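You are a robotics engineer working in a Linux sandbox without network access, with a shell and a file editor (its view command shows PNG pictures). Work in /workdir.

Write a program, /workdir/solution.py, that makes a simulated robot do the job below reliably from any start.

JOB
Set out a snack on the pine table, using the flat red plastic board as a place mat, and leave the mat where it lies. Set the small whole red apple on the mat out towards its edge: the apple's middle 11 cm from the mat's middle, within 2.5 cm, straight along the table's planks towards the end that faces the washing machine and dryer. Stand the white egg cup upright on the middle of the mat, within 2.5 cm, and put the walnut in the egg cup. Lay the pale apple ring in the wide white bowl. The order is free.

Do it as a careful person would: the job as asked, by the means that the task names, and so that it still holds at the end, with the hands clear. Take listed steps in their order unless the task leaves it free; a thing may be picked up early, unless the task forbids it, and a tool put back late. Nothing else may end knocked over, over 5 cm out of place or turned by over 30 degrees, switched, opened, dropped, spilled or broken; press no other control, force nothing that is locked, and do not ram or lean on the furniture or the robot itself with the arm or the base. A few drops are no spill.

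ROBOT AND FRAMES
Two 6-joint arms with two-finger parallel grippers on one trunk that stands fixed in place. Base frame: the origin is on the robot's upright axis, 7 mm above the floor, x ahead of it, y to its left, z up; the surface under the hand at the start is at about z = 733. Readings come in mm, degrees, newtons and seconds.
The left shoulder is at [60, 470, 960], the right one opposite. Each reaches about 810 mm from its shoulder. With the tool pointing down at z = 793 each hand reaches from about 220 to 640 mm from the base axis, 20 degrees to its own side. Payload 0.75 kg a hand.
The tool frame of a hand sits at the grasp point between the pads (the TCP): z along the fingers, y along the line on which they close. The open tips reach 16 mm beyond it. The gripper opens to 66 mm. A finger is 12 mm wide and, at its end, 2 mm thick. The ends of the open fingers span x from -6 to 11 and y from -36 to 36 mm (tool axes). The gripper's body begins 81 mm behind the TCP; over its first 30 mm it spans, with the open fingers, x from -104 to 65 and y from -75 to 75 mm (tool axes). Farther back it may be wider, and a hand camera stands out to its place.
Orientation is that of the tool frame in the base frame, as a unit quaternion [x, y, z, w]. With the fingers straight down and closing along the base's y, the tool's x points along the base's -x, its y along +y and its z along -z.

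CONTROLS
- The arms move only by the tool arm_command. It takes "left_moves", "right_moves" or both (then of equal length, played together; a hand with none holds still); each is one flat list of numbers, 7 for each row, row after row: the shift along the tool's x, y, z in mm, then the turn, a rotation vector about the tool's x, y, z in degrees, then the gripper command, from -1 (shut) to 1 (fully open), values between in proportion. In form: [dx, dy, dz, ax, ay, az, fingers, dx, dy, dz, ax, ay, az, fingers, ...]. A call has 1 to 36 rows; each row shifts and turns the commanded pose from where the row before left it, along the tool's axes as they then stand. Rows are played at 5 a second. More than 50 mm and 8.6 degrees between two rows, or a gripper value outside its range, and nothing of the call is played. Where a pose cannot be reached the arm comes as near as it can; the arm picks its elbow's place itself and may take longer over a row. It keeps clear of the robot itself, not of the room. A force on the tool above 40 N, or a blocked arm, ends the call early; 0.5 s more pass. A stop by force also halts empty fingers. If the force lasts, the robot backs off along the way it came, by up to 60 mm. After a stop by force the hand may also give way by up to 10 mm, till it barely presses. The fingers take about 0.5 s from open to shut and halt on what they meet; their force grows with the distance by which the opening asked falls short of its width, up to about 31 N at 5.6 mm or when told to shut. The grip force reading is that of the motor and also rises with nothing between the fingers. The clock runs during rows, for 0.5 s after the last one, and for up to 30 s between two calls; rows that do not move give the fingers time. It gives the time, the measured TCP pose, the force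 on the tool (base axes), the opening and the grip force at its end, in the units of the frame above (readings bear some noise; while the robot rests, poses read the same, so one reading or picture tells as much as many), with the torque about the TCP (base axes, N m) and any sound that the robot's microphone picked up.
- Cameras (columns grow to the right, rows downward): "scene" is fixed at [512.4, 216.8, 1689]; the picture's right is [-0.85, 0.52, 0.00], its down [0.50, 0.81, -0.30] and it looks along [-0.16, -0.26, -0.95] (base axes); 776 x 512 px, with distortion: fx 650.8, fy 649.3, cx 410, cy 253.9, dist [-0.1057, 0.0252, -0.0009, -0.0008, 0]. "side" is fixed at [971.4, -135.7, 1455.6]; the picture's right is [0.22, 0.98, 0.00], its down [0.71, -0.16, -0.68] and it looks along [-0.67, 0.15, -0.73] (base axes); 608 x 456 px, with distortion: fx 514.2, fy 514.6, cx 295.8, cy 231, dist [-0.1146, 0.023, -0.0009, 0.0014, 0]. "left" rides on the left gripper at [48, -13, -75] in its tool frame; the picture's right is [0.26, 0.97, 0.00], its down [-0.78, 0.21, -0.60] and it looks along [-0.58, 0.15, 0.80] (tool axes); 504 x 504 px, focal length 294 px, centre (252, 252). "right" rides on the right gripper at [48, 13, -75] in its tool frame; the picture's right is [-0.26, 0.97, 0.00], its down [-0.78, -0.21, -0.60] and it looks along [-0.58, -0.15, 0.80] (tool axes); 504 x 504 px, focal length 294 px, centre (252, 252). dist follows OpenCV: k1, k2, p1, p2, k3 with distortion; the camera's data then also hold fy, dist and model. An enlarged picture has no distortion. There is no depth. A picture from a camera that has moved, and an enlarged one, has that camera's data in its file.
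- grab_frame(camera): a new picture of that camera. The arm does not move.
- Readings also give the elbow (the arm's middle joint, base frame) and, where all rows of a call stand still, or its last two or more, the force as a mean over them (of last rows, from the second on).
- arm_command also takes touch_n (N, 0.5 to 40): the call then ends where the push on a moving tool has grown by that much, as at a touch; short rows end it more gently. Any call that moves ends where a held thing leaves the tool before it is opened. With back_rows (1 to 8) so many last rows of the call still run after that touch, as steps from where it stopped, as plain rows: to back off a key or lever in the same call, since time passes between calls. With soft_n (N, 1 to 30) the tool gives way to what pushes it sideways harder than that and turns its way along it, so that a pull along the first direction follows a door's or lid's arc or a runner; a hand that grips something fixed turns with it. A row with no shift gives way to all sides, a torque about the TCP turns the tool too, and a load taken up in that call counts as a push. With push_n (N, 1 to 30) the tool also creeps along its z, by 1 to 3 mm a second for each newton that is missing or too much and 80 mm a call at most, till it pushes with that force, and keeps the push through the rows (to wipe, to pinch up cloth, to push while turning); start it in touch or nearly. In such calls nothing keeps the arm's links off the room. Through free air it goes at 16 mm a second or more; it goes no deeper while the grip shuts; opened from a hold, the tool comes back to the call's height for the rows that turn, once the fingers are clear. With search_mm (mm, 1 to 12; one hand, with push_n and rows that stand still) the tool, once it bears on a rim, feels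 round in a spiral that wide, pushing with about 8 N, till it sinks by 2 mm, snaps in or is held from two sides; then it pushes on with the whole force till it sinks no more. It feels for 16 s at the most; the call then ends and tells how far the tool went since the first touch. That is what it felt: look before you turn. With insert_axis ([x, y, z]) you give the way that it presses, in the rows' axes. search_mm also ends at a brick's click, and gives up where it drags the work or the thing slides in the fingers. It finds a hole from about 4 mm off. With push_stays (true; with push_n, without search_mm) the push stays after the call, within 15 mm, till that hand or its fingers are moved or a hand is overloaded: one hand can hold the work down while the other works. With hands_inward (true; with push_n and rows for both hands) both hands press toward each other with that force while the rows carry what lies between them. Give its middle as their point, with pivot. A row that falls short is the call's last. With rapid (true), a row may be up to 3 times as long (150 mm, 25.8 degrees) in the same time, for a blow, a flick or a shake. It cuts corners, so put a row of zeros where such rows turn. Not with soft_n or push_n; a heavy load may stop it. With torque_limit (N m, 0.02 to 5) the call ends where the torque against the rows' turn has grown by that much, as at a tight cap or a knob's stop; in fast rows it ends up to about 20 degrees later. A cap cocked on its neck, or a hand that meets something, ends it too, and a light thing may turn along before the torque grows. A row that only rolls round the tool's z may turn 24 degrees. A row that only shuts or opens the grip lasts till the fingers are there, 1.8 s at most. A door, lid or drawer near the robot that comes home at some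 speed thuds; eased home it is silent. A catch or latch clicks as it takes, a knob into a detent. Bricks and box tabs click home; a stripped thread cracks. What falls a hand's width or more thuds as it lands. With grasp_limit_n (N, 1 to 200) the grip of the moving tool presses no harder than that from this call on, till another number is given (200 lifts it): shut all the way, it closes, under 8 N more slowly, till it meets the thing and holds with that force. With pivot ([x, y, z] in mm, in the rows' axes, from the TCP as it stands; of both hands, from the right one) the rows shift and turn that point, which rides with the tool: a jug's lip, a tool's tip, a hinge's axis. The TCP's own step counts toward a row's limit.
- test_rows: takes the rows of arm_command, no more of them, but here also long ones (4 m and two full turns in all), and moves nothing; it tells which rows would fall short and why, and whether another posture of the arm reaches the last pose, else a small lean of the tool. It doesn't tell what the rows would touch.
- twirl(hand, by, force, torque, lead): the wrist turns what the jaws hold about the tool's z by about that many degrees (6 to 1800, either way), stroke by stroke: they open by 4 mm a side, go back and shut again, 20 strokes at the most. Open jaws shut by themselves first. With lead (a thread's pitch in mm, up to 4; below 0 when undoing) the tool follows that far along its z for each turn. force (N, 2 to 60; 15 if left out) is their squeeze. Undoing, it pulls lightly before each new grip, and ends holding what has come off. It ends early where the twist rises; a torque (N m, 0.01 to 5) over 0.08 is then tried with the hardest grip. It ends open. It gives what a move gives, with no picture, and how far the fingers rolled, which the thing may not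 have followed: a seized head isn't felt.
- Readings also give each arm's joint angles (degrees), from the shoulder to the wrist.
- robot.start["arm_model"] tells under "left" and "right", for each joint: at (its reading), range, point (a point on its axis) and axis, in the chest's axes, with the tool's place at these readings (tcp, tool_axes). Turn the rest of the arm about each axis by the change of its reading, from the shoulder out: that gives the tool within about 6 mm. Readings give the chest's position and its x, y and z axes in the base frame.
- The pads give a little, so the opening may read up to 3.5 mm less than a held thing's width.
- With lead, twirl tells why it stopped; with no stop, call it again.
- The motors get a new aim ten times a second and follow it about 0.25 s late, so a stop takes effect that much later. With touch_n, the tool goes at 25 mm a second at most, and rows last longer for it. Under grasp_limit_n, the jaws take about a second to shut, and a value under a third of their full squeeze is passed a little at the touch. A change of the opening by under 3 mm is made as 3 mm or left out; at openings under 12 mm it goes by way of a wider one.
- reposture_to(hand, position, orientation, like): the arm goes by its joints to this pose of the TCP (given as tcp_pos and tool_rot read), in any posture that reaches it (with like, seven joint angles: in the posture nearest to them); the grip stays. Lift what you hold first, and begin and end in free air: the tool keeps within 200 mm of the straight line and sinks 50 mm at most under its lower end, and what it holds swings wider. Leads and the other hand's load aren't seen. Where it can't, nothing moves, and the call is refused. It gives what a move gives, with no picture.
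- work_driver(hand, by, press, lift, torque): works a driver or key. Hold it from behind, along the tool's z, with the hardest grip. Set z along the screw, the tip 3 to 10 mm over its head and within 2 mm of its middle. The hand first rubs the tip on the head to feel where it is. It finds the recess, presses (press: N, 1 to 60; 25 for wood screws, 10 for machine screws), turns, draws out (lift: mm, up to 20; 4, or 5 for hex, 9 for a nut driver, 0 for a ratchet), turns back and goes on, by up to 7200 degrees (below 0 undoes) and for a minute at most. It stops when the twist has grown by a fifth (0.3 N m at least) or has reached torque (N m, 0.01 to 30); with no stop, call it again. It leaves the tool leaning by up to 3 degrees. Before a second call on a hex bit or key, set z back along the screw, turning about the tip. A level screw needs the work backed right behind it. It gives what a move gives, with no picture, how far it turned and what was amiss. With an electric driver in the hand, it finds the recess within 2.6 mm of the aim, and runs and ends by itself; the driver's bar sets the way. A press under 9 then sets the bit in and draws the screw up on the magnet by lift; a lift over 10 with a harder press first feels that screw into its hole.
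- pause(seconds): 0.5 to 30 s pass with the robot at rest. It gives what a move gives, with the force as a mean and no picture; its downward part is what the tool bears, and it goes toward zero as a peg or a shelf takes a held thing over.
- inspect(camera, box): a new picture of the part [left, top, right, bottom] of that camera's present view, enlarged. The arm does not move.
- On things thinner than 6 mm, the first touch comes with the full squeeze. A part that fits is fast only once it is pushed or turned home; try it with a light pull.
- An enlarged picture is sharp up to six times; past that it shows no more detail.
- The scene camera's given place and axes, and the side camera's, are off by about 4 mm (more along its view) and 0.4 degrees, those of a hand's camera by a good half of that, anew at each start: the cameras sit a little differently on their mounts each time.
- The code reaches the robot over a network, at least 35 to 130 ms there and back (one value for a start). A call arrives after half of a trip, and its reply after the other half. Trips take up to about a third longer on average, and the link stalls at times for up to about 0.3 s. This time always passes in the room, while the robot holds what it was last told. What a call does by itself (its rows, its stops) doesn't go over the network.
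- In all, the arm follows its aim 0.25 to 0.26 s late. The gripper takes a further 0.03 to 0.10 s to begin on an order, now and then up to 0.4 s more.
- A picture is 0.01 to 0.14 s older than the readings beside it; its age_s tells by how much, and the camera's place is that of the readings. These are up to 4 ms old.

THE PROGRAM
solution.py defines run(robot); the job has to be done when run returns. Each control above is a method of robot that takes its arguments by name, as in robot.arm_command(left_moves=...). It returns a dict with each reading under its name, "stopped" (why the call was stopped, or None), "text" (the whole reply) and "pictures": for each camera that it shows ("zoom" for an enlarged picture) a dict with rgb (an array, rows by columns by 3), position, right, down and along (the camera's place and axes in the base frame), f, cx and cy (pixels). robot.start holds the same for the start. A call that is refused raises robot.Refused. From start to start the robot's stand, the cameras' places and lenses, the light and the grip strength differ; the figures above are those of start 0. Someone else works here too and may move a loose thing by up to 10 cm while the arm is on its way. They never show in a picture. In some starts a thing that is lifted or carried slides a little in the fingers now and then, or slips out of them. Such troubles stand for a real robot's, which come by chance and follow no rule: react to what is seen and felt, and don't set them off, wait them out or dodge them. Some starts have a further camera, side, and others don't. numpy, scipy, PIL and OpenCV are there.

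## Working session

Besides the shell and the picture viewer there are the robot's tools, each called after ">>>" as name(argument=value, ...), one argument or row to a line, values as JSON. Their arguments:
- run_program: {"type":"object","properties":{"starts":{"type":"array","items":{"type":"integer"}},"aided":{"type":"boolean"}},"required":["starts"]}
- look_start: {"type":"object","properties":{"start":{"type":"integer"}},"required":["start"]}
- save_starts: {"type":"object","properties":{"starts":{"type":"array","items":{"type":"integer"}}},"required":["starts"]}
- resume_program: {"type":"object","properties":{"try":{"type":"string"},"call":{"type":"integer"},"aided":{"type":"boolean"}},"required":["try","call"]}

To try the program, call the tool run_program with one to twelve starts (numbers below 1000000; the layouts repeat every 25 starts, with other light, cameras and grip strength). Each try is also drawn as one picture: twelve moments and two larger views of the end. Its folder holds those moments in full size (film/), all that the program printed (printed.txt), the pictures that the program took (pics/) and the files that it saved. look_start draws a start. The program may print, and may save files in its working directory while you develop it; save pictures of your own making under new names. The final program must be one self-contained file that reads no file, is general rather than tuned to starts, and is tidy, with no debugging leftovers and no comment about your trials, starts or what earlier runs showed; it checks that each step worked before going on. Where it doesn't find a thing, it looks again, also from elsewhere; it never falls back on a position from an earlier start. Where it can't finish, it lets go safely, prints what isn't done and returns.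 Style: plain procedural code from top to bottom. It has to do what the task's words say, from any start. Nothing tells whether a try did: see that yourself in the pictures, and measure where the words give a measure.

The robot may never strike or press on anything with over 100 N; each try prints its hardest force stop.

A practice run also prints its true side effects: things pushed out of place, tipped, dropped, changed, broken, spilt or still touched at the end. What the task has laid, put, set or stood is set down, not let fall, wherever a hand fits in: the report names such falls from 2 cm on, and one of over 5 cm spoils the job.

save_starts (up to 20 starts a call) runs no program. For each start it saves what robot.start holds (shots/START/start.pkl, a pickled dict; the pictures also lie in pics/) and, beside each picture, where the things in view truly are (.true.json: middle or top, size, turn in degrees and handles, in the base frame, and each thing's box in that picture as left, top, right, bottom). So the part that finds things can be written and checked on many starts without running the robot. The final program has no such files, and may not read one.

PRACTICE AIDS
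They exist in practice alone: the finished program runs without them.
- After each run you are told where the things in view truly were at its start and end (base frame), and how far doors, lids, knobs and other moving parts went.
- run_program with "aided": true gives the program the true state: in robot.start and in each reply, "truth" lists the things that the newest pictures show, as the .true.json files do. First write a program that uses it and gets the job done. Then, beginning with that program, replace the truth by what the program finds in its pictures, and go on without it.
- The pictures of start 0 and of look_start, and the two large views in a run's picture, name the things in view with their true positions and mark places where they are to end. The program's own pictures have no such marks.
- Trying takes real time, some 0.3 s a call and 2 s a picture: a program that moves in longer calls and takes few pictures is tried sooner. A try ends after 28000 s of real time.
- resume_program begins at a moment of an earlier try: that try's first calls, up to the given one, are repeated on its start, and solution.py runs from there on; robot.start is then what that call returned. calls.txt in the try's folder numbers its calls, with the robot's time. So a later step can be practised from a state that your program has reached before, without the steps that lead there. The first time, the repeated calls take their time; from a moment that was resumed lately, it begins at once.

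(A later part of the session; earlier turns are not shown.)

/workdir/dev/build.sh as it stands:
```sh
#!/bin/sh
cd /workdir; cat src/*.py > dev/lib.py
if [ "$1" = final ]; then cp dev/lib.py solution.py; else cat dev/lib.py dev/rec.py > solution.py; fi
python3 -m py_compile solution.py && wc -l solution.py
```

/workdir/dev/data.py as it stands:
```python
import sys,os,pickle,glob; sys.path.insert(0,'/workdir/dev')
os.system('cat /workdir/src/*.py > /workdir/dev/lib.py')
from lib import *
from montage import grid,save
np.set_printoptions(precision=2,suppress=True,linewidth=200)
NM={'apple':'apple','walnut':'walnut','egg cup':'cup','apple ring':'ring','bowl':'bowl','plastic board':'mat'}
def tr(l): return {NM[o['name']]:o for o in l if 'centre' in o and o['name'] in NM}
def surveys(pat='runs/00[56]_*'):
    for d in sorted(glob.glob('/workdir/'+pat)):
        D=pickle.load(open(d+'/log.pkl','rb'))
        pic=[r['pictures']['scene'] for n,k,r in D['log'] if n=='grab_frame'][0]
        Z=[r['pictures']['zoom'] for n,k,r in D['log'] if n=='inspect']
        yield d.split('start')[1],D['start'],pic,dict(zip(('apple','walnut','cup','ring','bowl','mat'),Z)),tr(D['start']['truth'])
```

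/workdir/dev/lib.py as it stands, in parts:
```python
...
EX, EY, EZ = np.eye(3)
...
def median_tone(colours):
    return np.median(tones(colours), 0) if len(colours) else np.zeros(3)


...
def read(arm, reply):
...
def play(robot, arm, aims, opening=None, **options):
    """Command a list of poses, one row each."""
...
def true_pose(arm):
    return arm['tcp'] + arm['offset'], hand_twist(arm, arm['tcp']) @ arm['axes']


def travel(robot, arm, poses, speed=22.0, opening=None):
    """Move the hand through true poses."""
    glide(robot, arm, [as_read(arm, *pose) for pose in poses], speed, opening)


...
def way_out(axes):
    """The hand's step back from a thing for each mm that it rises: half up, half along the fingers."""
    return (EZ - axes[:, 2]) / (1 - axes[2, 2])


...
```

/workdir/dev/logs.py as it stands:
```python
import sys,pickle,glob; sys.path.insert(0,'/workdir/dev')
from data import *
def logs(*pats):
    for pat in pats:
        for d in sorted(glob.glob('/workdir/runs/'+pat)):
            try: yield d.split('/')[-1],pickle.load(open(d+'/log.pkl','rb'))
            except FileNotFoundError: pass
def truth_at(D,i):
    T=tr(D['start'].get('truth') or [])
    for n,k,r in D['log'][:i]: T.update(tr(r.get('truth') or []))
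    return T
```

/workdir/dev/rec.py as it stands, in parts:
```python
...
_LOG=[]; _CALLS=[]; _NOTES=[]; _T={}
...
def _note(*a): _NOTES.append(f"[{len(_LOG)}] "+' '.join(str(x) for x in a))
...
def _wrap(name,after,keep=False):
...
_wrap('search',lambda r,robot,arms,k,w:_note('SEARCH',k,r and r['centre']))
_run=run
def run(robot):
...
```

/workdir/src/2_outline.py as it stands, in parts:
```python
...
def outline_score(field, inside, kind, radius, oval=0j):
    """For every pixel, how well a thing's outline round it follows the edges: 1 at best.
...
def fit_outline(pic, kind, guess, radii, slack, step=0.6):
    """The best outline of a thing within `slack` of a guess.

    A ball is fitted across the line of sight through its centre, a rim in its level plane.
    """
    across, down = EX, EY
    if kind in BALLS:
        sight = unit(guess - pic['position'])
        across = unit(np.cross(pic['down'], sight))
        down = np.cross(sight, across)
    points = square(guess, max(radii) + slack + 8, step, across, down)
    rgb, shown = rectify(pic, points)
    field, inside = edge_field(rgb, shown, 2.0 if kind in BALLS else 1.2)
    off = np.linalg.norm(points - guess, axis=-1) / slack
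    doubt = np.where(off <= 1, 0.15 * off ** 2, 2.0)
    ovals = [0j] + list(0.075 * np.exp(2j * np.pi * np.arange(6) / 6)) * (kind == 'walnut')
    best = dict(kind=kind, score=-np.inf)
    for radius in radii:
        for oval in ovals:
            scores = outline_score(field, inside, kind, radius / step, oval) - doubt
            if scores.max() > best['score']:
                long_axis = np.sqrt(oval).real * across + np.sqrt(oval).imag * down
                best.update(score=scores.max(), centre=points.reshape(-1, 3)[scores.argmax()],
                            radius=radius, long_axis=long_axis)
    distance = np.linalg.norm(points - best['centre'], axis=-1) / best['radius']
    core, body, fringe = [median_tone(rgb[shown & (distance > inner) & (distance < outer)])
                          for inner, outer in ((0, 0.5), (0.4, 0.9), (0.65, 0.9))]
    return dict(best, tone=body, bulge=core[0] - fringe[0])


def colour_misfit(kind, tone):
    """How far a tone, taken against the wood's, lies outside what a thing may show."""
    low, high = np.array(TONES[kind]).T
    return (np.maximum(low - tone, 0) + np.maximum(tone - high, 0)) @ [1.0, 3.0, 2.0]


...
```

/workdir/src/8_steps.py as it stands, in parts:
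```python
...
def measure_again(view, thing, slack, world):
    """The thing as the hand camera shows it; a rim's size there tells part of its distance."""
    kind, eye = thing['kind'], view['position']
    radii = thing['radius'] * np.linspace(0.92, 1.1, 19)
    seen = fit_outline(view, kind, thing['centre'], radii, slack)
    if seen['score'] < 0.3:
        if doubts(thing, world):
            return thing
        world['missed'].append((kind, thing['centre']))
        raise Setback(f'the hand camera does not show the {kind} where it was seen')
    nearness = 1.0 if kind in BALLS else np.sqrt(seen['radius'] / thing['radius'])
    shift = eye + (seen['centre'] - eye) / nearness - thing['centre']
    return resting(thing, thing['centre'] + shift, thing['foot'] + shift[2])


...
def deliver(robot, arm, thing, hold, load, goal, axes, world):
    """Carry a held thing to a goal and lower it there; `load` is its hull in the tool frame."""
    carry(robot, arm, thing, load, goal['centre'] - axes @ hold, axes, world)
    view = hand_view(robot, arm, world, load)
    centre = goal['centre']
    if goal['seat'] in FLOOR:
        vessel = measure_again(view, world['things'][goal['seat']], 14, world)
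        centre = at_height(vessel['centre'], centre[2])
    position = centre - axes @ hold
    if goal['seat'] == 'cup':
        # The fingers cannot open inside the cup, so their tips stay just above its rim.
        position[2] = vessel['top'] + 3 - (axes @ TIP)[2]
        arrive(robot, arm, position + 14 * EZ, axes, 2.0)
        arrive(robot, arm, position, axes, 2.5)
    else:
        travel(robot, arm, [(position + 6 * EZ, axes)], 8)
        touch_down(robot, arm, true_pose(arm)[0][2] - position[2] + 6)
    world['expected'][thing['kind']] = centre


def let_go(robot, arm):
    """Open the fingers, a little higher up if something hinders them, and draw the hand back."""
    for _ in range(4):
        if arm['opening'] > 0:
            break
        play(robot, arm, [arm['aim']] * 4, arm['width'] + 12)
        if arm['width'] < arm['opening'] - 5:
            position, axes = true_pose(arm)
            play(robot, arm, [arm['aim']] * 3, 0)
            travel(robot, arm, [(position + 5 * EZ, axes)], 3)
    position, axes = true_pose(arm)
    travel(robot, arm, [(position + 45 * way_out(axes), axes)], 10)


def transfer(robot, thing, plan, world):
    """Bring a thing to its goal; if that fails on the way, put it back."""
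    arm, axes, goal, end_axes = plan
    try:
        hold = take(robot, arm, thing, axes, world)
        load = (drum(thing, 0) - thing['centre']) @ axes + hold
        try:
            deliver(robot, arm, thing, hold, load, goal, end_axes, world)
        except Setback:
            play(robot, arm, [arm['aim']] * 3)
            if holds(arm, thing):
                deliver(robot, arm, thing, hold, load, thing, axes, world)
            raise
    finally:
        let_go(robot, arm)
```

```bash
cd /workdir && python3 - <<'E'
p='src/2_outline.py'; s=open(p).read()
a=s.index("    best = dict(kind=kind, score=-np.inf)"); b=s.index("    distance = np.linalg.norm(points - best['centre']")
s=s[:a]+'''    fits = []
    for radius in radii:
        for oval in ovals:
            scores = outline_score(field, inside, kind, radius / step, oval) - doubt
            fits.append((scores.max(), points.reshape(-1, 3)[scores.argmax()], radius, oval))
    scores, *shapes = (np.array(column) for column in zip(*fits))
    centre, radius, oval = (np.average(column, 0, np.exp(scores / 0.025)) for column in shapes)
    distance = np.linalg.norm(points - centre, axis=-1) / radius
    core, body, fringe = [median_tone(rgb[shown & (distance > inner) & (distance < outer)])
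                          for inner, outer in ((0, 0.5), (0.4, 0.9), (0.65, 0.9))]
    return dict(kind=kind, score=scores.max(), centre=centre, radius=radius, tone=body,
                bulge=core[0] - fringe[0],
                long_axis=np.sqrt(oval).real * across + np.sqrt(oval).imag * down)
'''+s[s.index("\n\ndef colour_misfit"):]
open(p,'w').write(s)
p='src/8_steps.py'; s=open(p).read()
s=s.replace("a rim's size there tells part of its distance","a rim's size there tells its distance")
s=s.replace("np.sqrt(seen['radius'] / thing['radius'])","np.clip(seen['radius'] / thing['radius'], 0.97, 1.05)")
s=s.replace("vessel['top'] + 3 -","vessel['top'] + 6 -")
a=s.index("def let_go"); b=s.index("def transfer")
s=s[:a]+'''def let_go(robot, arm, room):
    """Open the fingers by `room`, a little higher up if they are hindered, and draw the hand back."""
    width = arm['width']
    play(robot, arm, [arm['aim']] * 2, width + room)
    if arm['width'] < arm['opening'] - 2.5:
        play(robot, arm, [arm['aim']], width - 2)
        position, axes = true_pose(arm)
        travel(robot, arm, [(position + 7 * EZ, axes)], 3)
        play(robot, arm, [arm['aim']] * 2, width + room)
    position, axes = true_pose(arm)
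    travel(robot, arm, [(position + 45 * way_out(axes), axes)], 10)


'''+s[b:]
s=s.replace("        let_go(robot, arm)\n","        let_go(robot, arm, 7 if goal['seat'] == 'cup' else 14)\n")
open(p,'w').write(s)
p='dev/rec.py'; s=open(p).read()
s=s.replace("_run=run","_wrap('let_go',lambda r,robot,arm,*a:_note('   let go',[(x[arm['hand']+'_gripper_width'],round(k[arm['hand']+'_moves'][-1]*33+33,1)) for n,k,x in _LOG[-5:] if n=='arm_command' and arm['hand']+'_moves' in k]))\n_run=run")
open(p,'w').write(s)
E
dev/build.sh; python3 - <<'E'
import sys,re; sys.path.insert(0,'/workdir/dev')
from logs import *
for n,D in logs('009*','010*','011*'):
    out=''
    for name,i,a in D['calls']:
        if name=='fit_outline' and a[1]=='cup':
            f=fit_outline(*a)
            if f['score']>.45: out+=' %s%.1f(%.2f)'%('H' if 'clear' in a[0] else 's',f['radius'],f['score'])
    print(n,out)
E
```

```text
1158 solution.py
009_start0  s24.7(0.85) s24.7(0.85) s24.7(0.85) H24.4(0.75) H24.7(0.71) s24.7(0.76) H25.0(0.69) s24.7(0.81)
010_start1  s25.1(0.76) s25.1(0.76) s25.1(0.76) H25.7(0.76) H25.3(0.70) s25.0(0.72) H25.6(0.68) s25.0(0.77)
010_start12  s24.9(0.76) s24.9(0.77) s24.9(0.77) H24.6(0.76) H24.9(0.68) s24.8(0.74) H25.0(0.52) s24.7(0.74)
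010_start14  s24.8(0.79) s24.8(0.78) s24.8(0.78) H24.6(0.64) H24.6(0.63) s24.8(0.69) H24.5(0.58) s24.7(0.82)
010_start3  s24.9(0.77) s24.8(0.79) s24.8(0.79) H24.6(0.75) H24.4(0.70) s24.9(0.76) H24.2(0.63) s24.8(0.75)
010_start4  s24.8(0.82) s24.8(0.82) s24.8(0.82) H24.7(0.78) H24.6(0.72) s24.7(0.78) H24.6(0.59) s24.7(0.80)
010_start7  s24.9(0.81) s24.9(0.80) s24.9(0.80) s24.9(0.80) s24.9(0.80) s24.9(0.80) H25.1(0.85) H25.1(0.82) s24.9(0.78) H25.5(0.75) s24.7(0.80)
011_start7  s24.9(0.81) s24.9(0.81) s24.9(0.81) H25.1(0.75) H25.4(0.74) s24.8(0.76) H25.9(0.70)
```

>>> run_program(
  starts=[7,27,30,31,33,59,35,36,38,64,50,28],
  aided=true,
)

```text
start 7: the program ran to its end; ended at 224 s after 158 calls; force stops 0; side effects: none; picture: runs/012_start7/film.png
truly, at the start (base frame, mm): apple middle [390.0, -247.0, 760.0], turned -88.0 degrees; plastic board middle [402.0, -37.0, 742.0], turned -88.0 degrees; egg cup middle [423.0, 194.0, 767.0], turned -88.0 degrees; walnut middle [283.0, 189.0, 753.0], turned -88.0 degrees; egg cup top [423.0, 194.0, 767.0], turned -88.0 degrees; apple ring middle [271.0, -262.0, 739.0], turned -88.0 degrees; white bowl top [541.0, -272.0, 743.0], turned -88.0 degrees; bowl middle [541.0, -272.0, 759.0], turned -88.0 degrees
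truly, at the end (base frame, mm): apple middle [510.0, -36.0, 772.0], turned -118.0 degrees; plastic board middle [402.0, -37.0, 742.0], turned -88.0 degrees; egg cup middle [403.0, -38.0, 779.0], turned -118.0 degrees; walnut middle [404.0, -39.0, 796.0], turned -123.0 degrees; egg cup top [403.0, -38.0, 779.0], turned -118.0 degrees; apple ring middle [539.0, -271.0, 746.0], turned -99.0 degrees; white bowl top [541.0, -272.0, 743.0], turned -88.0 degrees
Looking again: the hand camera does not show the walnut where it was seen.

start 27: the program ran to its end; ended at 192 s after 136 calls; force stops 0; side effects: none; picture: runs/012_start27/film.png
truly, at the start (base frame, mm): apple middle [410.0, -241.0, 760.0], turned -84.0 degrees; plastic board middle [409.0, -30.0, 743.0], turned -84.0 degrees; egg cup middle [416.0, 202.0, 768.0], turned -84.0 degrees; walnut middle [277.0, 188.0, 753.0], turned -84.0 degrees; egg cup top [416.0, 202.0, 768.0], turned -84.0 degrees; apple ring middle [291.0, -262.0, 740.0], turned -84.0 degrees; white bowl top [562.0, -256.0, 744.0], turned -84.0 degrees; bowl middle [562.0, -256.0, 760.0], turned -84.0 degrees
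truly, at the end (base frame, mm): apple middle [516.0, -27.0, 772.0], turned -115.0 degrees; plastic board middle [409.0, -30.0, 743.0], turned -84.0 degrees; egg cup middle [407.0, -28.0, 780.0], turned -109.0 degrees; walnut middle [409.0, -29.0, 798.0], turned -98.0 degrees; egg cup top [407.0, -28.0, 780.0], turned -109.0 degrees; apple ring middle [563.0, -256.0, 747.0], turned -106.0 degrees; white bowl top [562.0, -256.0, 744.0], turned -84.0 degrees

start 30: the program ran to its end; ended at 222 s after 140 calls; force stops 0; side effects: none; picture: runs/012_start30/film.png
truly, at the start (base frame, mm): apple middle [463.0, 340.0, 765.0], turned -94.0 degrees; plastic board middle [498.0, 548.0, 747.0], turned -94.0 degrees; egg cup middle [544.0, 775.0, 772.0], turned -94.0 degrees; walnut middle [405.0, 785.0, 757.0], turned -94.0 degrees; egg cup top [544.0, 775.0, 772.0], turned -94.0 degrees; apple ring middle [342.0, 339.0, 744.0], turned -94.0 degrees; white bowl top [610.0, 299.0, 748.0], turned -94.0 degrees; bowl middle [610.0, 299.0, 764.0], turned -94.0 degrees
truly, at the end (base frame, mm): apple middle [609.0, 535.0, 777.0], turned -48.0 degrees; plastic board middle [498.0, 548.0, 747.0], turned -94.0 degrees; egg cup middle [500.0, 547.0, 784.0], turned -121.0 degrees; walnut middle [500.0, 548.0, 800.0], turned -148.0 degrees; egg cup top [500.0, 547.0, 784.0], turned -121.0 degrees; apple ring middle [607.0, 304.0, 751.0], turned -63.0 degrees; white bowl top [610.0, 299.0, 748.0], turned -94.0 degrees

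start 31: the program ran to its end; ended at 223 s after 173 calls; force stops 0; side effects: none; picture: runs/012_start31/film.png
truly, at the start (base frame, mm): apple middle [378.0, -227.0, 768.0], turned -88.0 degrees; plastic board middle [390.0, -16.0, 752.0], turned -88.0 degrees; egg cup middle [411.0, 215.0, 777.0], turned -88.0 degrees; walnut middle [271.0, 210.0, 763.0], turned -88.0 degrees; egg cup top [411.0, 215.0, 778.0], turned -88.0 degrees; apple ring middle [258.0, -241.0, 749.0], turned -88.0 degrees; white bowl top [529.0, -251.0, 753.0], turned -88.0 degrees; bowl middle [529.0, -251.0, 770.0], turned -88.0 degrees
truly, at the end (base frame, mm): apple middle [504.0, -3.0, 781.0], turned -141.0 degrees; plastic board middle [390.0, -16.0, 752.0], turned -88.0 degrees; egg cup middle [387.0, -15.0, 789.0], turned -106.0 degrees; walnut middle [388.0, -15.0, 808.0], turned -75.0 degrees; egg cup top [387.0, -15.0, 790.0], turned -106.0 degrees; apple ring middle [530.0, -249.0, 756.0], turned -87.0 degrees; white bowl top [529.0, -250.0, 753.0], turned -88.0 degrees
Looking again: the hand camera does not show the apple where it was seen.

start 33: the program ran to its end; ended at 223 s after 157 calls; force stops 0; side effects: none; picture: runs/012_start33/film.png
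truly, at the start (base frame, mm): apple middle [418.0, -214.0, 758.0], turned -84.0 degrees; plastic board middle [417.0, -3.0, 743.0], turned -84.0 degrees; egg cup middle [423.0, 229.0, 768.0], turned -84.0 degrees; walnut middle [284.0, 215.0, 753.0], turned -84.0 degrees; egg cup top [423.0, 229.0, 768.0], turned -84.0 degrees; apple ring middle [299.0, -236.0, 740.0], turned -84.0 degrees; white bowl top [570.0, -229.0, 744.0], turned -84.0 degrees; bowl middle [570.0, -229.0, 760.0], turned -84.0 degrees
truly, at the end (base frame, mm): apple middle [520.0, 16.0, 770.0], turned -114.0 degrees; plastic board middle [417.0, -3.0, 743.0], turned -84.0 degrees; egg cup middle [422.0, -10.0, 780.0], turned -104.0 degrees; walnut middle [420.0, -10.0, 798.0], turned -92.0 degrees; egg cup top [422.0, -10.0, 780.0], turned -104.0 degrees; apple ring middle [572.0, -225.0, 747.0], turned -104.0 degrees; white bowl top [570.0, -229.0, 744.0], turned -84.0 degrees
Looking again: the hand camera does not show the apple where it was seen.

start 59: the program ran to its end; ended at 218 s after 140 calls; force stops 0; side effects: none; picture: runs/012_start59/film.png
truly, at the start (base frame, mm): apple middle [446.0, 343.0, 761.0], turned -95.0 degrees; plastic board middle [484.0, 550.0, 742.0], turned -95.0 degrees; egg cup middle [534.0, 777.0, 767.0], turned -95.0 degrees; walnut middle [395.0, 789.0, 753.0], turned -95.0 degrees; egg cup top [534.0, 777.0, 768.0], turned -95.0 degrees; apple ring middle [326.0, 344.0, 739.0], turned -95.0 degrees; white bowl top [593.0, 300.0, 743.0], turned -95.0 degrees; bowl middle [593.0, 300.0, 760.0], turned -95.0 degrees
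truly, at the end (base frame, mm): apple middle [596.0, 535.0, 773.0], turned -37.0 degrees; plastic board middle [484.0, 550.0, 742.0], turned -95.0 degrees; egg cup middle [485.0, 550.0, 779.0], turned -118.0 degrees; walnut middle [486.0, 549.0, 796.0], turned -154.0 degrees; egg cup top [485.0, 550.0, 780.0], turned -118.0 degrees; apple ring middle [593.0, 305.0, 746.0], turned -61.0 degrees; white bowl top [593.0, 300.0, 743.0], turned -95.0 degrees

start 35: the program ran to its end; ended at 211 s after 128 calls; force stops 0; side effects: none; picture: runs/012_start35/film.png
truly, at the start (base frame, mm): apple middle [387.0, 391.0, 768.0], turned -94.0 degrees; plastic board middle [423.0, 599.0, 749.0], turned -94.0 degrees; egg cup middle [471.0, 826.0, 774.0], turned -94.0 degrees; walnut middle [331.0, 837.0, 759.0], turned -94.0 degrees; egg cup top [471.0, 826.0, 774.0], turned -94.0 degrees; apple ring middle [266.0, 390.0, 746.0], turned -94.0 degrees; white bowl top [534.0, 350.0, 750.0], turned -94.0 degrees; bowl middle [534.0, 350.0, 766.0], turned -94.0 degrees
truly, at the end (base frame, mm): apple middle [527.0, 583.0, 780.0], turned -45.0 degrees; plastic board middle [423.0, 599.0, 749.0], turned -94.0 degrees; egg cup middle [421.0, 596.0, 786.0], turned -118.0 degrees; walnut middle [421.0, 596.0, 803.0], turned -137.0 degrees; egg cup top [421.0, 596.0, 786.0], turned -118.0 degrees; apple ring middle [531.0, 349.0, 753.0], turned -80.0 degrees; white bowl top [534.0, 348.0, 750.0], turned -94.0 degrees

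start 36: the program ran to its end; ended at 190 s after 134 calls; force stops 0; side effects: none; picture: runs/012_start36/film.png
truly, at the start (base frame, mm): apple middle [399.0, -196.0, 763.0], turned -89.0 degrees; plastic board middle [417.0, 14.0, 745.0], turned -89.0 degrees; egg cup middle [445.0, 245.0, 770.0], turned -89.0 degrees; walnut middle [305.0, 243.0, 755.0], turned -89.0 degrees; egg cup top [445.0, 245.0, 770.0], turned -89.0 degrees; apple ring middle [279.0, -207.0, 742.0], turned -89.0 degrees; white bowl top [549.0, -224.0, 746.0], turned -89.0 degrees; bowl middle [549.0, -224.0, 762.0], turned -89.0 degrees
truly, at the end (base frame, mm): apple middle [520.0, 15.0, 775.0], turned -114.0 degrees; plastic board middle [417.0, 14.0, 745.0], turned -89.0 degrees; egg cup middle [416.0, 15.0, 782.0], turned -111.0 degrees; walnut middle [417.0, 14.0, 799.0], turned -80.0 degrees; egg cup top [416.0, 15.0, 782.0], turned -111.0 degrees; apple ring middle [549.0, -223.0, 749.0], turned -105.0 degrees; white bowl top [550.0, -225.0, 746.0], turned -89.0 degrees

start 38: the program ran to its end; ended at 225 s after 153 calls; force stops 0; side effects: none; picture: runs/012_start38/film.png
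truly, at the start (base frame, mm): apple middle [516.0, 410.0, 770.0], turned -84.0 degrees; plastic board middle [512.0, 620.0, 753.0], turned -84.0 degrees; egg cup middle [516.0, 852.0, 778.0], turned -84.0 degrees; walnut middle [377.0, 837.0, 763.0], turned -84.0 degrees; egg cup top [516.0, 852.0, 778.0], turned -84.0 degrees; apple ring middle [398.0, 386.0, 750.0], turned -84.0 degrees; white bowl top [668.0, 397.0, 754.0], turned -84.0 degrees; bowl middle [668.0, 397.0, 770.0], turned -84.0 degrees
truly, at the end (base frame, mm): apple middle [617.0, 626.0, 782.0], turned -40.0 degrees; plastic board middle [512.0, 620.0, 753.0], turned -84.0 degrees; egg cup middle [513.0, 618.0, 790.0], turned -106.0 degrees; walnut middle [512.0, 619.0, 807.0], turned -145.0 degrees; egg cup top [513.0, 618.0, 790.0], turned -106.0 degrees; apple ring middle [669.0, 401.0, 757.0], turned -117.0 degrees; white bowl top [669.0, 399.0, 754.0], turned -84.0 degrees

start 64: the program ran to its end; ended at 204 s after 139 calls; force stops 0; side effects: none; picture: runs/012_start64/film.png
truly, at the start (base frame, mm): apple middle [376.0, -348.0, 768.0], turned -88.0 degrees; plastic board middle [387.0, -137.0, 751.0], turned -88.0 degrees; egg cup middle [407.0, 94.0, 776.0], turned -88.0 degrees; walnut middle [268.0, 88.0, 761.0], turned -88.0 degrees; egg cup top [407.0, 94.0, 776.0], turned -88.0 degrees; apple ring middle [256.0, -362.0, 748.0], turned -88.0 degrees; white bowl top [527.0, -371.0, 752.0], turned -88.0 degrees; bowl middle [527.0, -371.0, 768.0], turned -88.0 degrees
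truly, at the end (base frame, mm): apple middle [501.0, -136.0, 780.0], turned -95.0 degrees; plastic board middle [387.0, -137.0, 751.0], turned -88.0 degrees; egg cup middle [378.0, -132.0, 788.0], turned -127.0 degrees; walnut middle [377.0, -133.0, 805.0], turned -140.0 degrees; egg cup top [378.0, -132.0, 788.0], turned -127.0 degrees; apple ring middle [525.0, -369.0, 755.0], turned -99.0 degrees; white bowl top [527.0, -369.0, 752.0], turned -88.0 degrees

start 50: the program ran to its end; ended at 191 s after 133 calls; force stops 0; side effects: none; picture: runs/012_start50/film.png
truly, at the start (base frame, mm): apple middle [410.0, -207.0, 755.0], turned -87.0 degrees; plastic board middle [418.0, 4.0, 739.0], turned -87.0 degrees; egg cup middle [436.0, 235.0, 764.0], turned -87.0 degrees; walnut middle [296.0, 228.0, 749.0], turned -87.0 degrees; egg cup top [436.0, 235.0, 764.0], turned -87.0 degrees; apple ring middle [290.0, -223.0, 736.0], turned -87.0 degrees; white bowl top [561.0, -229.0, 740.0], turned -87.0 degrees; bowl middle [561.0, -229.0, 756.0], turned -87.0 degrees
truly, at the end (base frame, mm): apple middle [520.0, 5.0, 767.0], turned -119.0 degrees; plastic board middle [418.0, 4.0, 739.0], turned -87.0 degrees; egg cup middle [413.0, 4.0, 776.0], turned -105.0 degrees; walnut middle [413.0, 6.0, 793.0], turned -74.0 degrees; egg cup top [413.0, 4.0, 776.0], turned -105.0 degrees; apple ring middle [562.0, -227.0, 743.0], turned -110.0 degrees; white bowl top [561.0, -228.0, 740.0], turned -87.0 degrees

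start 28: the program ran to its end; ended at 196 s after 132 calls; force stops 0; side effects: none; picture: runs/012_start28/film.png
truly, at the start (base frame, mm): apple middle [402.0, -205.0, 765.0], turned -83.0 degrees; plastic board middle [397.0, 6.0, 747.0], turned -83.0 degrees; egg cup middle [400.0, 238.0, 772.0], turned -83.0 degrees; walnut middle [261.0, 222.0, 758.0], turned -83.0 degrees; egg cup top [400.0, 238.0, 772.0], turned -83.0 degrees; apple ring middle [284.0, -229.0, 744.0], turned -83.0 degrees; white bowl top [555.0, -217.0, 748.0], turned -83.0 degrees; bowl middle [555.0, -217.0, 765.0], turned -83.0 degrees
truly, at the end (base frame, mm): apple middle [508.0, 17.0, 777.0], turned -115.0 degrees; plastic board middle [397.0, 6.0, 747.0], turned -83.0 degrees; egg cup middle [397.0, 6.0, 784.0], turned -102.0 degrees; walnut middle [397.0, 5.0, 803.0], turned -67.0 degrees; egg cup top [397.0, 6.0, 784.0], turned -102.0 degrees; apple ring middle [553.0, -218.0, 751.0], turned -94.0 degrees; white bowl top [555.0, -217.0, 748.0], turned -83.0 degrees
```

```bash
cd /workdir && ls && wc -l src/*.py && cat src/0_head.py src/1_geom.py src/2_mat.py src/2_outline.py
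```

```text
__pycache__
dev
pics
runs
shots
solution.py
src
start0
   60 src/0_head.py
   96 src/1_geom.py
   83 src/2_mat.py
  104 src/2_outline.py
  168 src/4_arm.py
  165 src/5_eye.py
  144 src/6_survey.py
   88 src/7_plan.py
  139 src/8_steps.py
   42 src/9_run.py
 1089 total
"""Set out a snack: apple and egg cup on the red mat, walnut in the cup, apple ring in the bowl.

The scene camera finds the things. Close to a thing, the hand camera is matched to the scene
camera's view of the table, which gives the hand's true pose, and the thing is measured again.
The table is surveyed after every transfer, and whatever is not in its place is done (again).
Lengths are in mm and angles in degrees.
"""
import cv2
import numpy as np
from scipy.spatial.transform import Rotation

HANDS = ('left', 'right')
EX, EY, EZ = np.eye(3)

# The robot.
OPEN = 66.0                              # widest opening
TIP = np.array([2.5, 0.0, 16.0])         # midway between the fingertips, tool frame
WRIST = 200.0                            # from the wrist to the TCP
LINK = 303.0                             # upper arm and forearm
REACH = (215.0, 578.0)                   # usable distances of the wrist from the shoulder
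DECK_FRONT, DECK_SIDE, DECK_TOP = 197.0, 612.0, 835.0   # the plate that carries the arms
CRUISE = DECK_TOP + 70                   # a height at which the hand is clear of everything
ROUGH_TABLE = 740.0                      # first guess of the table's height, measured later

# Rough sizes of the things; the widths are measured.
MAT_SIDES, MAT_THICKNESS = np.array([260.0, 330.0]), 12.0
RADIUS = dict(bowl=74.0, cup=25.0, ring=31.0, apple=24.0, walnut=17.8)
HEIGHT = dict(bowl=46.0, cup=62.0, ring=6.0, apple=45.0, walnut=33.0)
HOLE_SHARE = 0.29                        # the ring's hole against its width
FLOOR = dict(cup=31.0, bowl=7.0)         # the inside bottom above the foot
BALLS = ('apple', 'walnut')              # their outline is round from every side

# The job.
ORDER = ('apple', 'ring', 'cup', 'walnut')
VESSEL = dict(ring='bowl', walnut='cup')
APPLE_DISTANCE = 110.0                   # from the mat's middle
TOLERANCE = 25.0
TRIES = 5                                # for each thing

# Grips: where a thing's centre lies in the tool frame, and the squeeze in N.
# The centre of a ball is its middle, that of anything else the middle of its top.
HOLD = dict(apple=(2.5, 0, 2), ring=(2.5, 0, 10), cup=(2.5, 0, -2), walnut=(2.5, 0, 9))
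SQUEEZE = dict(apple=8, ring=6, cup=10, walnut=12)
MOST_TILT = dict(apple=0, ring=30, cup=0, walnut=60)     # between taking and setting down
RING_TILT = 9.0                          # of the hand, while its first finger goes down

# Ranges of brightness, redness and paleness against the pine (see `tones`).
TONES = dict(bowl=((-0.2, 1.0), (-0.7, -0.1), (0.3, 1.6)),
             cup=((-1.0, 0.7), (-0.7, 0.05), (0.0, 1.6)),
             ring=((-0.3, 1.0), (-0.7, -0.1), (0.2, 1.4)),
             apple=((-0.7, 0.3), (0.03, 0.6), (-0.7, 0.15)),
             walnut=((-1.0, 0.3), (-0.25, 0.08), (-0.1, 0.5)))
BULGE = dict(apple=0.02, walnut=0.08)     # how much brighter a ball is in its middle
LEAST_MERIT = dict(bowl=0.45, cup=0.5, ring=0.45, apple=0.38, walnut=0.36)


class Setback(Exception):
    """A step did not work; the table has to be looked at again."""


# ---------------------------------------------------------------- geometry and cameras

def unit(v):
    return v / np.linalg.norm(v)


def turn(vector):
    return Rotation.from_rotvec(vector, degrees=True).as_matrix()


def turn_vector(matrix):
    return Rotation.from_matrix(matrix).as_rotvec(degrees=True)


def apart(a, b):
    """Level distance between points."""
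    return np.linalg.norm((a - b)[..., :2], axis=-1)


def at_height(point, z):
    return np.array([point[0], point[1], z])


def axes_of(pic):
    return np.array([pic['right'], pic['down'], pic['along']])


def shifted(pic, rotation, pivot, shift):
    """The picture with its camera turned about a pivot and then shifted."""
    right, down, along = axes_of(pic) @ rotation.T
    position = pivot + rotation @ (pic['position'] - pivot) + shift
    return dict(pic, position=position, right=right, down=down, along=along)


def project(pic, points):
    """Pixel (column, row) of each point."""
    local = (points - pic['position']) @ axes_of(pic).T
    depth = np.maximum(local[..., 2], 1.0)
    x, y = local[..., 0] / depth, local[..., 1] / depth
    if pic.get('dist') is not None:
        k1, k2, p1, p2, k3 = pic['dist']
        r = np.minimum(x * x + y * y, 2.0)
        gain = 1 + r * (k1 + r * (k2 + r * k3))
        x, y = (x * gain + 2 * p1 * x * y + p2 * (r + 2 * x * x),
                y * gain + 2 * p2 * x * y + p1 * (r + 2 * y * y))
    return np.stack([pic['f'] * x + pic['cx'], pic.get('fy', pic['f']) * y + pic['cy']], -1) - 0.5


def along_ray(eye, point, z):
    """Where the line of sight through a point meets the level z."""
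    return eye + (point - eye) * (z - eye[2]) / (point[2] - eye[2])


def blur(image, sigma):
    return cv2.GaussianBlur(image.astype(np.float32), (0, 0), sigma)


def shrink(mask, size):
    return cv2.erode(mask.astype(np.uint8), np.ones((size, size), np.uint8)) > 0


def sample(image, pixels):
    """Values of an image at a two-dimensional array of pixels; zero outside it."""
    return cv2.remap(image.astype(np.float32), np.clip(pixels, -9, 9999).astype(np.float32),
                     None, cv2.INTER_LINEAR)


def square(centre, half, step, across=EX, down=EY):
    """A square grid of points in a plane."""
    ticks = step * np.arange(-int(half / step), int(half / step) + 1)
    return centre + ticks[None, :, None] * across + ticks[:, None, None] * down


def rectify(pic, points):
    """The picture's colours at a grid of points, and which of the points it shows."""
    pixels = project(pic, points)
    middle = len(points) // 2
    stride = np.linalg.norm(pixels[middle, middle] - pixels[middle - 1, middle - 1])
    rgb = sample(blur(pic['rgb'], np.clip(0.3 * stride, 0.3, 4.0)), pixels)
    shown = sample(pic.get('clear', np.ones(pic['rgb'].shape[:2])), pixels) > 0.99
    return rgb, shown


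def grab(robot, camera):
    return robot.grab_frame(camera=camera)['pictures'][camera]


def close_up(robot, camera, pic, point, half):
    """An enlarged picture of what lies within `half` of a point."""
    rows, columns = pic['rgb'].shape[:2]
    span = half * pic['f'] / ((point - pic['position']) @ pic['along'])
    middle = np.clip(project(pic, point), 0, [columns, rows])
    box = np.r_[np.maximum(middle - span, 0), np.minimum(middle + span, [columns, rows])]
    return robot.inspect(camera=camera, box=[int(v) for v in box])['pictures']['zoom']


# ---------------------------------------------------------------- the mat and the planks

def tones(rgb):
    """Brightness, redness and paleness, as logarithms, which the light shifts but hardly scales."""
    red, green, blue = np.moveaxis(np.log(rgb + 15), -1, 0)
    return np.stack([(red + green) / 2, red - green, blue - (red + green) / 2], -1)


def median_tone(colours):
    return np.median(tones(colours), 0) if len(colours) else np.zeros(3)


def mat_coordinates(mat, points):
    return (points - mat['centre'])[..., :2] @ mat['axes'].T


def beyond_mat(mat, points):
    """How far points lie outside the mat's edge; negative on the mat."""
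    return (np.abs(mat_coordinates(mat, points)) - mat['half']).max(-1)


def rough_mat(pic, top):
    """The red patch that is most like a rectangle of the mat's size."""
    step = 4.0
    points = square(np.array([400, 0, top]), 1100, step)
    rgb, shown = rectify(pic, points)
    redness = blur(tones(rgb)[..., 1], 1)
    best, least = None, 0.45
    for level in np.arange(0.2, 1.3, 0.04):
        mask = ((redness > level) & shown).astype(np.uint8)
        mask = cv2.morphologyEx(mask, cv2.MORPH_OPEN,
                                cv2.getStructuringElement(cv2.MORPH_ELLIPSE, (15, 15)))
        for outline in cv2.findContours(mask, cv2.RETR_EXTERNAL, cv2.CHAIN_APPROX_SIMPLE)[0]:
            middle, sides, angle = cv2.minAreaRect(outline)
            if min(sides) * step < 150:
                continue
            misfit = (np.abs(np.log(np.sort(sides) * step / MAT_SIDES)).sum()
                      + 1 - cv2.contourArea(outline) / np.prod(sides))
            if misfit < least:
                least = misfit
                best = dict(centre=points[0, 0] + step * np.r_[middle, 0],
                            axes=turn(angle * EZ)[:2, :2].T, half=np.array(sides) * step / 2)
    return best


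def find_mat(pic, table):
    """The mat's top face: its centre, the directions of its sides and their half lengths."""
    mat = rough_mat(pic, table + MAT_THICKNESS)
    if mat is None:
        return None
    across = np.arange(-30, 30.1, 0.5)
    for _ in range(2):
        sides, slopes = np.zeros((2, 2)), []
        for k, (i, sign) in enumerate([(0, -1), (0, 1), (1, -1), (1, 1)]):
            out = np.r_[sign * mat['axes'][i], 0]
            along = np.linspace(-0.9, 0.9, 41) * mat['half'][1 - i]
            points = (mat['centre'] + (mat['half'][i] + across)[None, :, None] * out
                      + along[:, None, None] * np.cross(EZ, out))
            redness = cv2.GaussianBlur(tones(rectify(pic, points)[0])[..., 1], (13, 1), 2.5)
            edge = across[np.gradient(redness, axis=1).argmin(1)]
            slopes += list((edge[20:] - edge[:-20]) / (along[20] - along[0]))
            sides[i, k % 2] = sign * (mat['half'][i] + np.median(edge))
        mat = dict(centre=mat['centre'] + np.r_[sides.mean(1) @ mat['axes'], 0],
                   axes=mat['axes'] @ turn(np.degrees(np.median(slopes)) * EZ)[:2, :2],
                   half=(sides[:, 1] - sides[:, 0]) / 2)
    return mat


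def plank_direction(pic, mat, table):
    """Along the grain, towards the table's far end, beyond which the washer and dryer stand."""
    points = square(at_height(mat['centre'], table), 340, 2.0)
    rgb, shown = rectify(pic, points)
    tone = tones(rgb)
    wood = shrink(shown & (blur(tone[..., 2], 1) < -0.25) & (beyond_mat(mat, points) > 15), 11)
    wood &= apart(points, mat['centre']) < 340
    grain = np.clip(tone[..., 0] - blur(tone[..., 0], 3), -0.03, 0.03)[wood]
    grain, spots = grain - grain.mean(), points[wood] - mat['centre']
    directions = [turn(angle * EZ) @ EX for angle in np.arange(-89.5, 90)]
    streaks = [np.sum(np.bincount((spots @ np.cross(EZ, d) / 4 + 90).astype(int), grain) ** 2)
               for d in directions]
    return directions[int(np.argmax(streaks))]


# ---------------------------------------------------------------- round outlines

def edge_field(rgb, shown, sigma):
    """Edge directions as doubled angles (complex), of length near one on any distinct edge."""
    tone = blur(tones(rgb) * [1, 2.5, 1.2], sigma)
    slopes = np.gradient(tone, axis=1) + 1j * np.gradient(tone, axis=0)
    inside = shrink(shown, 2 * int(2 * sigma) + 1)
    energy = ((np.abs(slopes) ** 2).sum(-1) * inside).astype(np.float32)
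    noise = np.percentile(energy[inside], 40) if inside.any() else 1.0
    strongest = cv2.dilate(energy, np.ones((2 * int(1.2 * sigma + 0.5) + 1,) * 2, np.uint8))
    return (slopes ** 2).sum(-1) * inside / (strongest + 4 * noise + (0.015 / sigma) ** 2), inside


def outline_score(field, inside, kind, radius, oval=0j):
    """For every pixel, how well a thing's outline round it follows the edges: 1 at best.

    `oval` stretches the circle; its angle is twice that of the long axis.
    """
    ticks = np.arange(-int(1.1 * radius) - 1, int(1.1 * radius) + 2)
    spokes = ticks[None, :] + 1j * ticks[:, None]
    facing = np.exp(2j * np.angle(spokes))
    stretch = 1 + (facing * np.conj(oval)).real
    circles = dict(cup=((1, 0.5), (0.89, 0.5)), ring=((1, 0.6), (HOLE_SHARE, 0.4)))
    band = 0
    for share, weight in circles.get(kind, ((1, 1),)):
        line = np.maximum(0, 1 - np.abs(np.abs(spokes) - share * radius * stretch))
        band = band + weight * line / line.sum()
    parts = [cv2.filter2D(image.astype(np.float32), -1, kernel, borderType=cv2.BORDER_CONSTANT)
             for image, kernel in ((field.real, band * facing.real),
                                   (field.imag, band * facing.imag), (inside, band))]
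    return (parts[0] + parts[1]) / (0.3 + 0.7 * np.maximum(parts[2], 0.5))


def fit_outline(pic, kind, guess, radii, slack, step=0.6):
    """The best outline of a thing within `slack` of a guess.

    A ball is fitted across the line of sight through its centre, a rim in its level plane.
    """
    across, down = EX, EY
    if kind in BALLS:
        sight = unit(guess - pic['position'])
        across = unit(np.cross(pic['down'], sight))
        down = np.cross(sight, across)
    points = square(guess, max(radii) + slack + 8, step, across, down)
    rgb, shown = rectify(pic, points)
    field, inside = edge_field(rgb, shown, 2.0 if kind in BALLS else 1.2)
    off = np.linalg.norm(points - guess, axis=-1) / slack
    doubt = np.where(off <= 1, 0.15 * off ** 2, 2.0)
    ovals = [0j] + list(0.075 * np.exp(2j * np.pi * np.arange(6) / 6)) * (kind == 'walnut')
    fits = []
    for radius in radii:
        for oval in ovals:
            scores = outline_score(field, inside, kind, radius / step, oval) - doubt
            fits.append((scores.max(), points.reshape(-1, 3)[scores.argmax()], radius, oval))
    scores, *shapes = (np.array(column) for column in zip(*fits))
    centre, radius, oval = (np.average(column, 0, np.exp(scores / 0.025)) for column in shapes)
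    distance = np.linalg.norm(points - centre, axis=-1) / radius
    core, body, fringe = [median_tone(rgb[shown & (distance > inner) & (distance < outer)])
                          for inner, outer in ((0, 0.5), (0.4, 0.9), (0.65, 0.9))]
    return dict(kind=kind, score=scores.max(), centre=centre, radius=radius, tone=body,
                bulge=core[0] - fringe[0],
                long_axis=np.sqrt(oval).real * across + np.sqrt(oval).imag * down)


def colour_misfit(kind, tone):
    """How far a tone, taken against the wood's, lies outside what a thing may show."""
    low, high = np.array(TONES[kind]).T
    return (np.maximum(low - tone, 0) + np.maximum(tone - high, 0)) @ [1.0, 3.0, 2.0]


def likely_radii(kind, count):
    spread = 0.14 if kind == 'apple' else 0.09
    return RADIUS[kind] * np.linspace(1 - spread, 1 + spread, count)


def candidates(pic, kind, world, allowed, count):
    """The most promising places for a thing in a picture of the table, the best first."""
    step = 1.5
    level = world['table'] + HEIGHT[kind] * (0.5 if kind in BALLS else 1)
    points = square(at_height(world['mat']['centre'], level), 450, step)
    rgb, shown = rectify(pic, points)
    field, inside = edge_field(rgb, shown, 1.1)
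    scores = np.max([outline_score(field, inside, kind, radius / step)
                     for radius in likely_radii(kind, 9 if kind == 'bowl' else 5)], 0)
    distance = np.linalg.norm(square(np.zeros(3), RADIUS[kind], step), axis=-1) / RADIUS[kind]
    body = ((distance > 0.4) & (distance < 0.85)).astype(np.float32)
    tone = cv2.filter2D(tones(rgb), -1, body / body.sum()) - wood_tone(pic, world)
    scores = np.where(shown & allowed(points), scores - colour_misfit(kind, tone), -9)
    found = []
    while len(found) < count and scores.max() > 0.12:
        found.append(points.reshape(-1, 3)[scores.argmax()])
        scores[apart(points, found[-1]) < 0.8 * RADIUS[kind]] = -9
    return found


def wood_tone(pic, world):
    """The tone of the table round the mat."""
    points = square(at_height(world['mat']['centre'], world['table']), 300, 5.0)
    rgb, shown = rectify(pic, points)
    outside = beyond_mat(world['mat'], points)
    wood = shown & (outside > 15) & (outside < 120) & (rgb[..., 0] > 1.25 * rgb[..., 2] + 10)
    return median_tone(rgb[wood])
```

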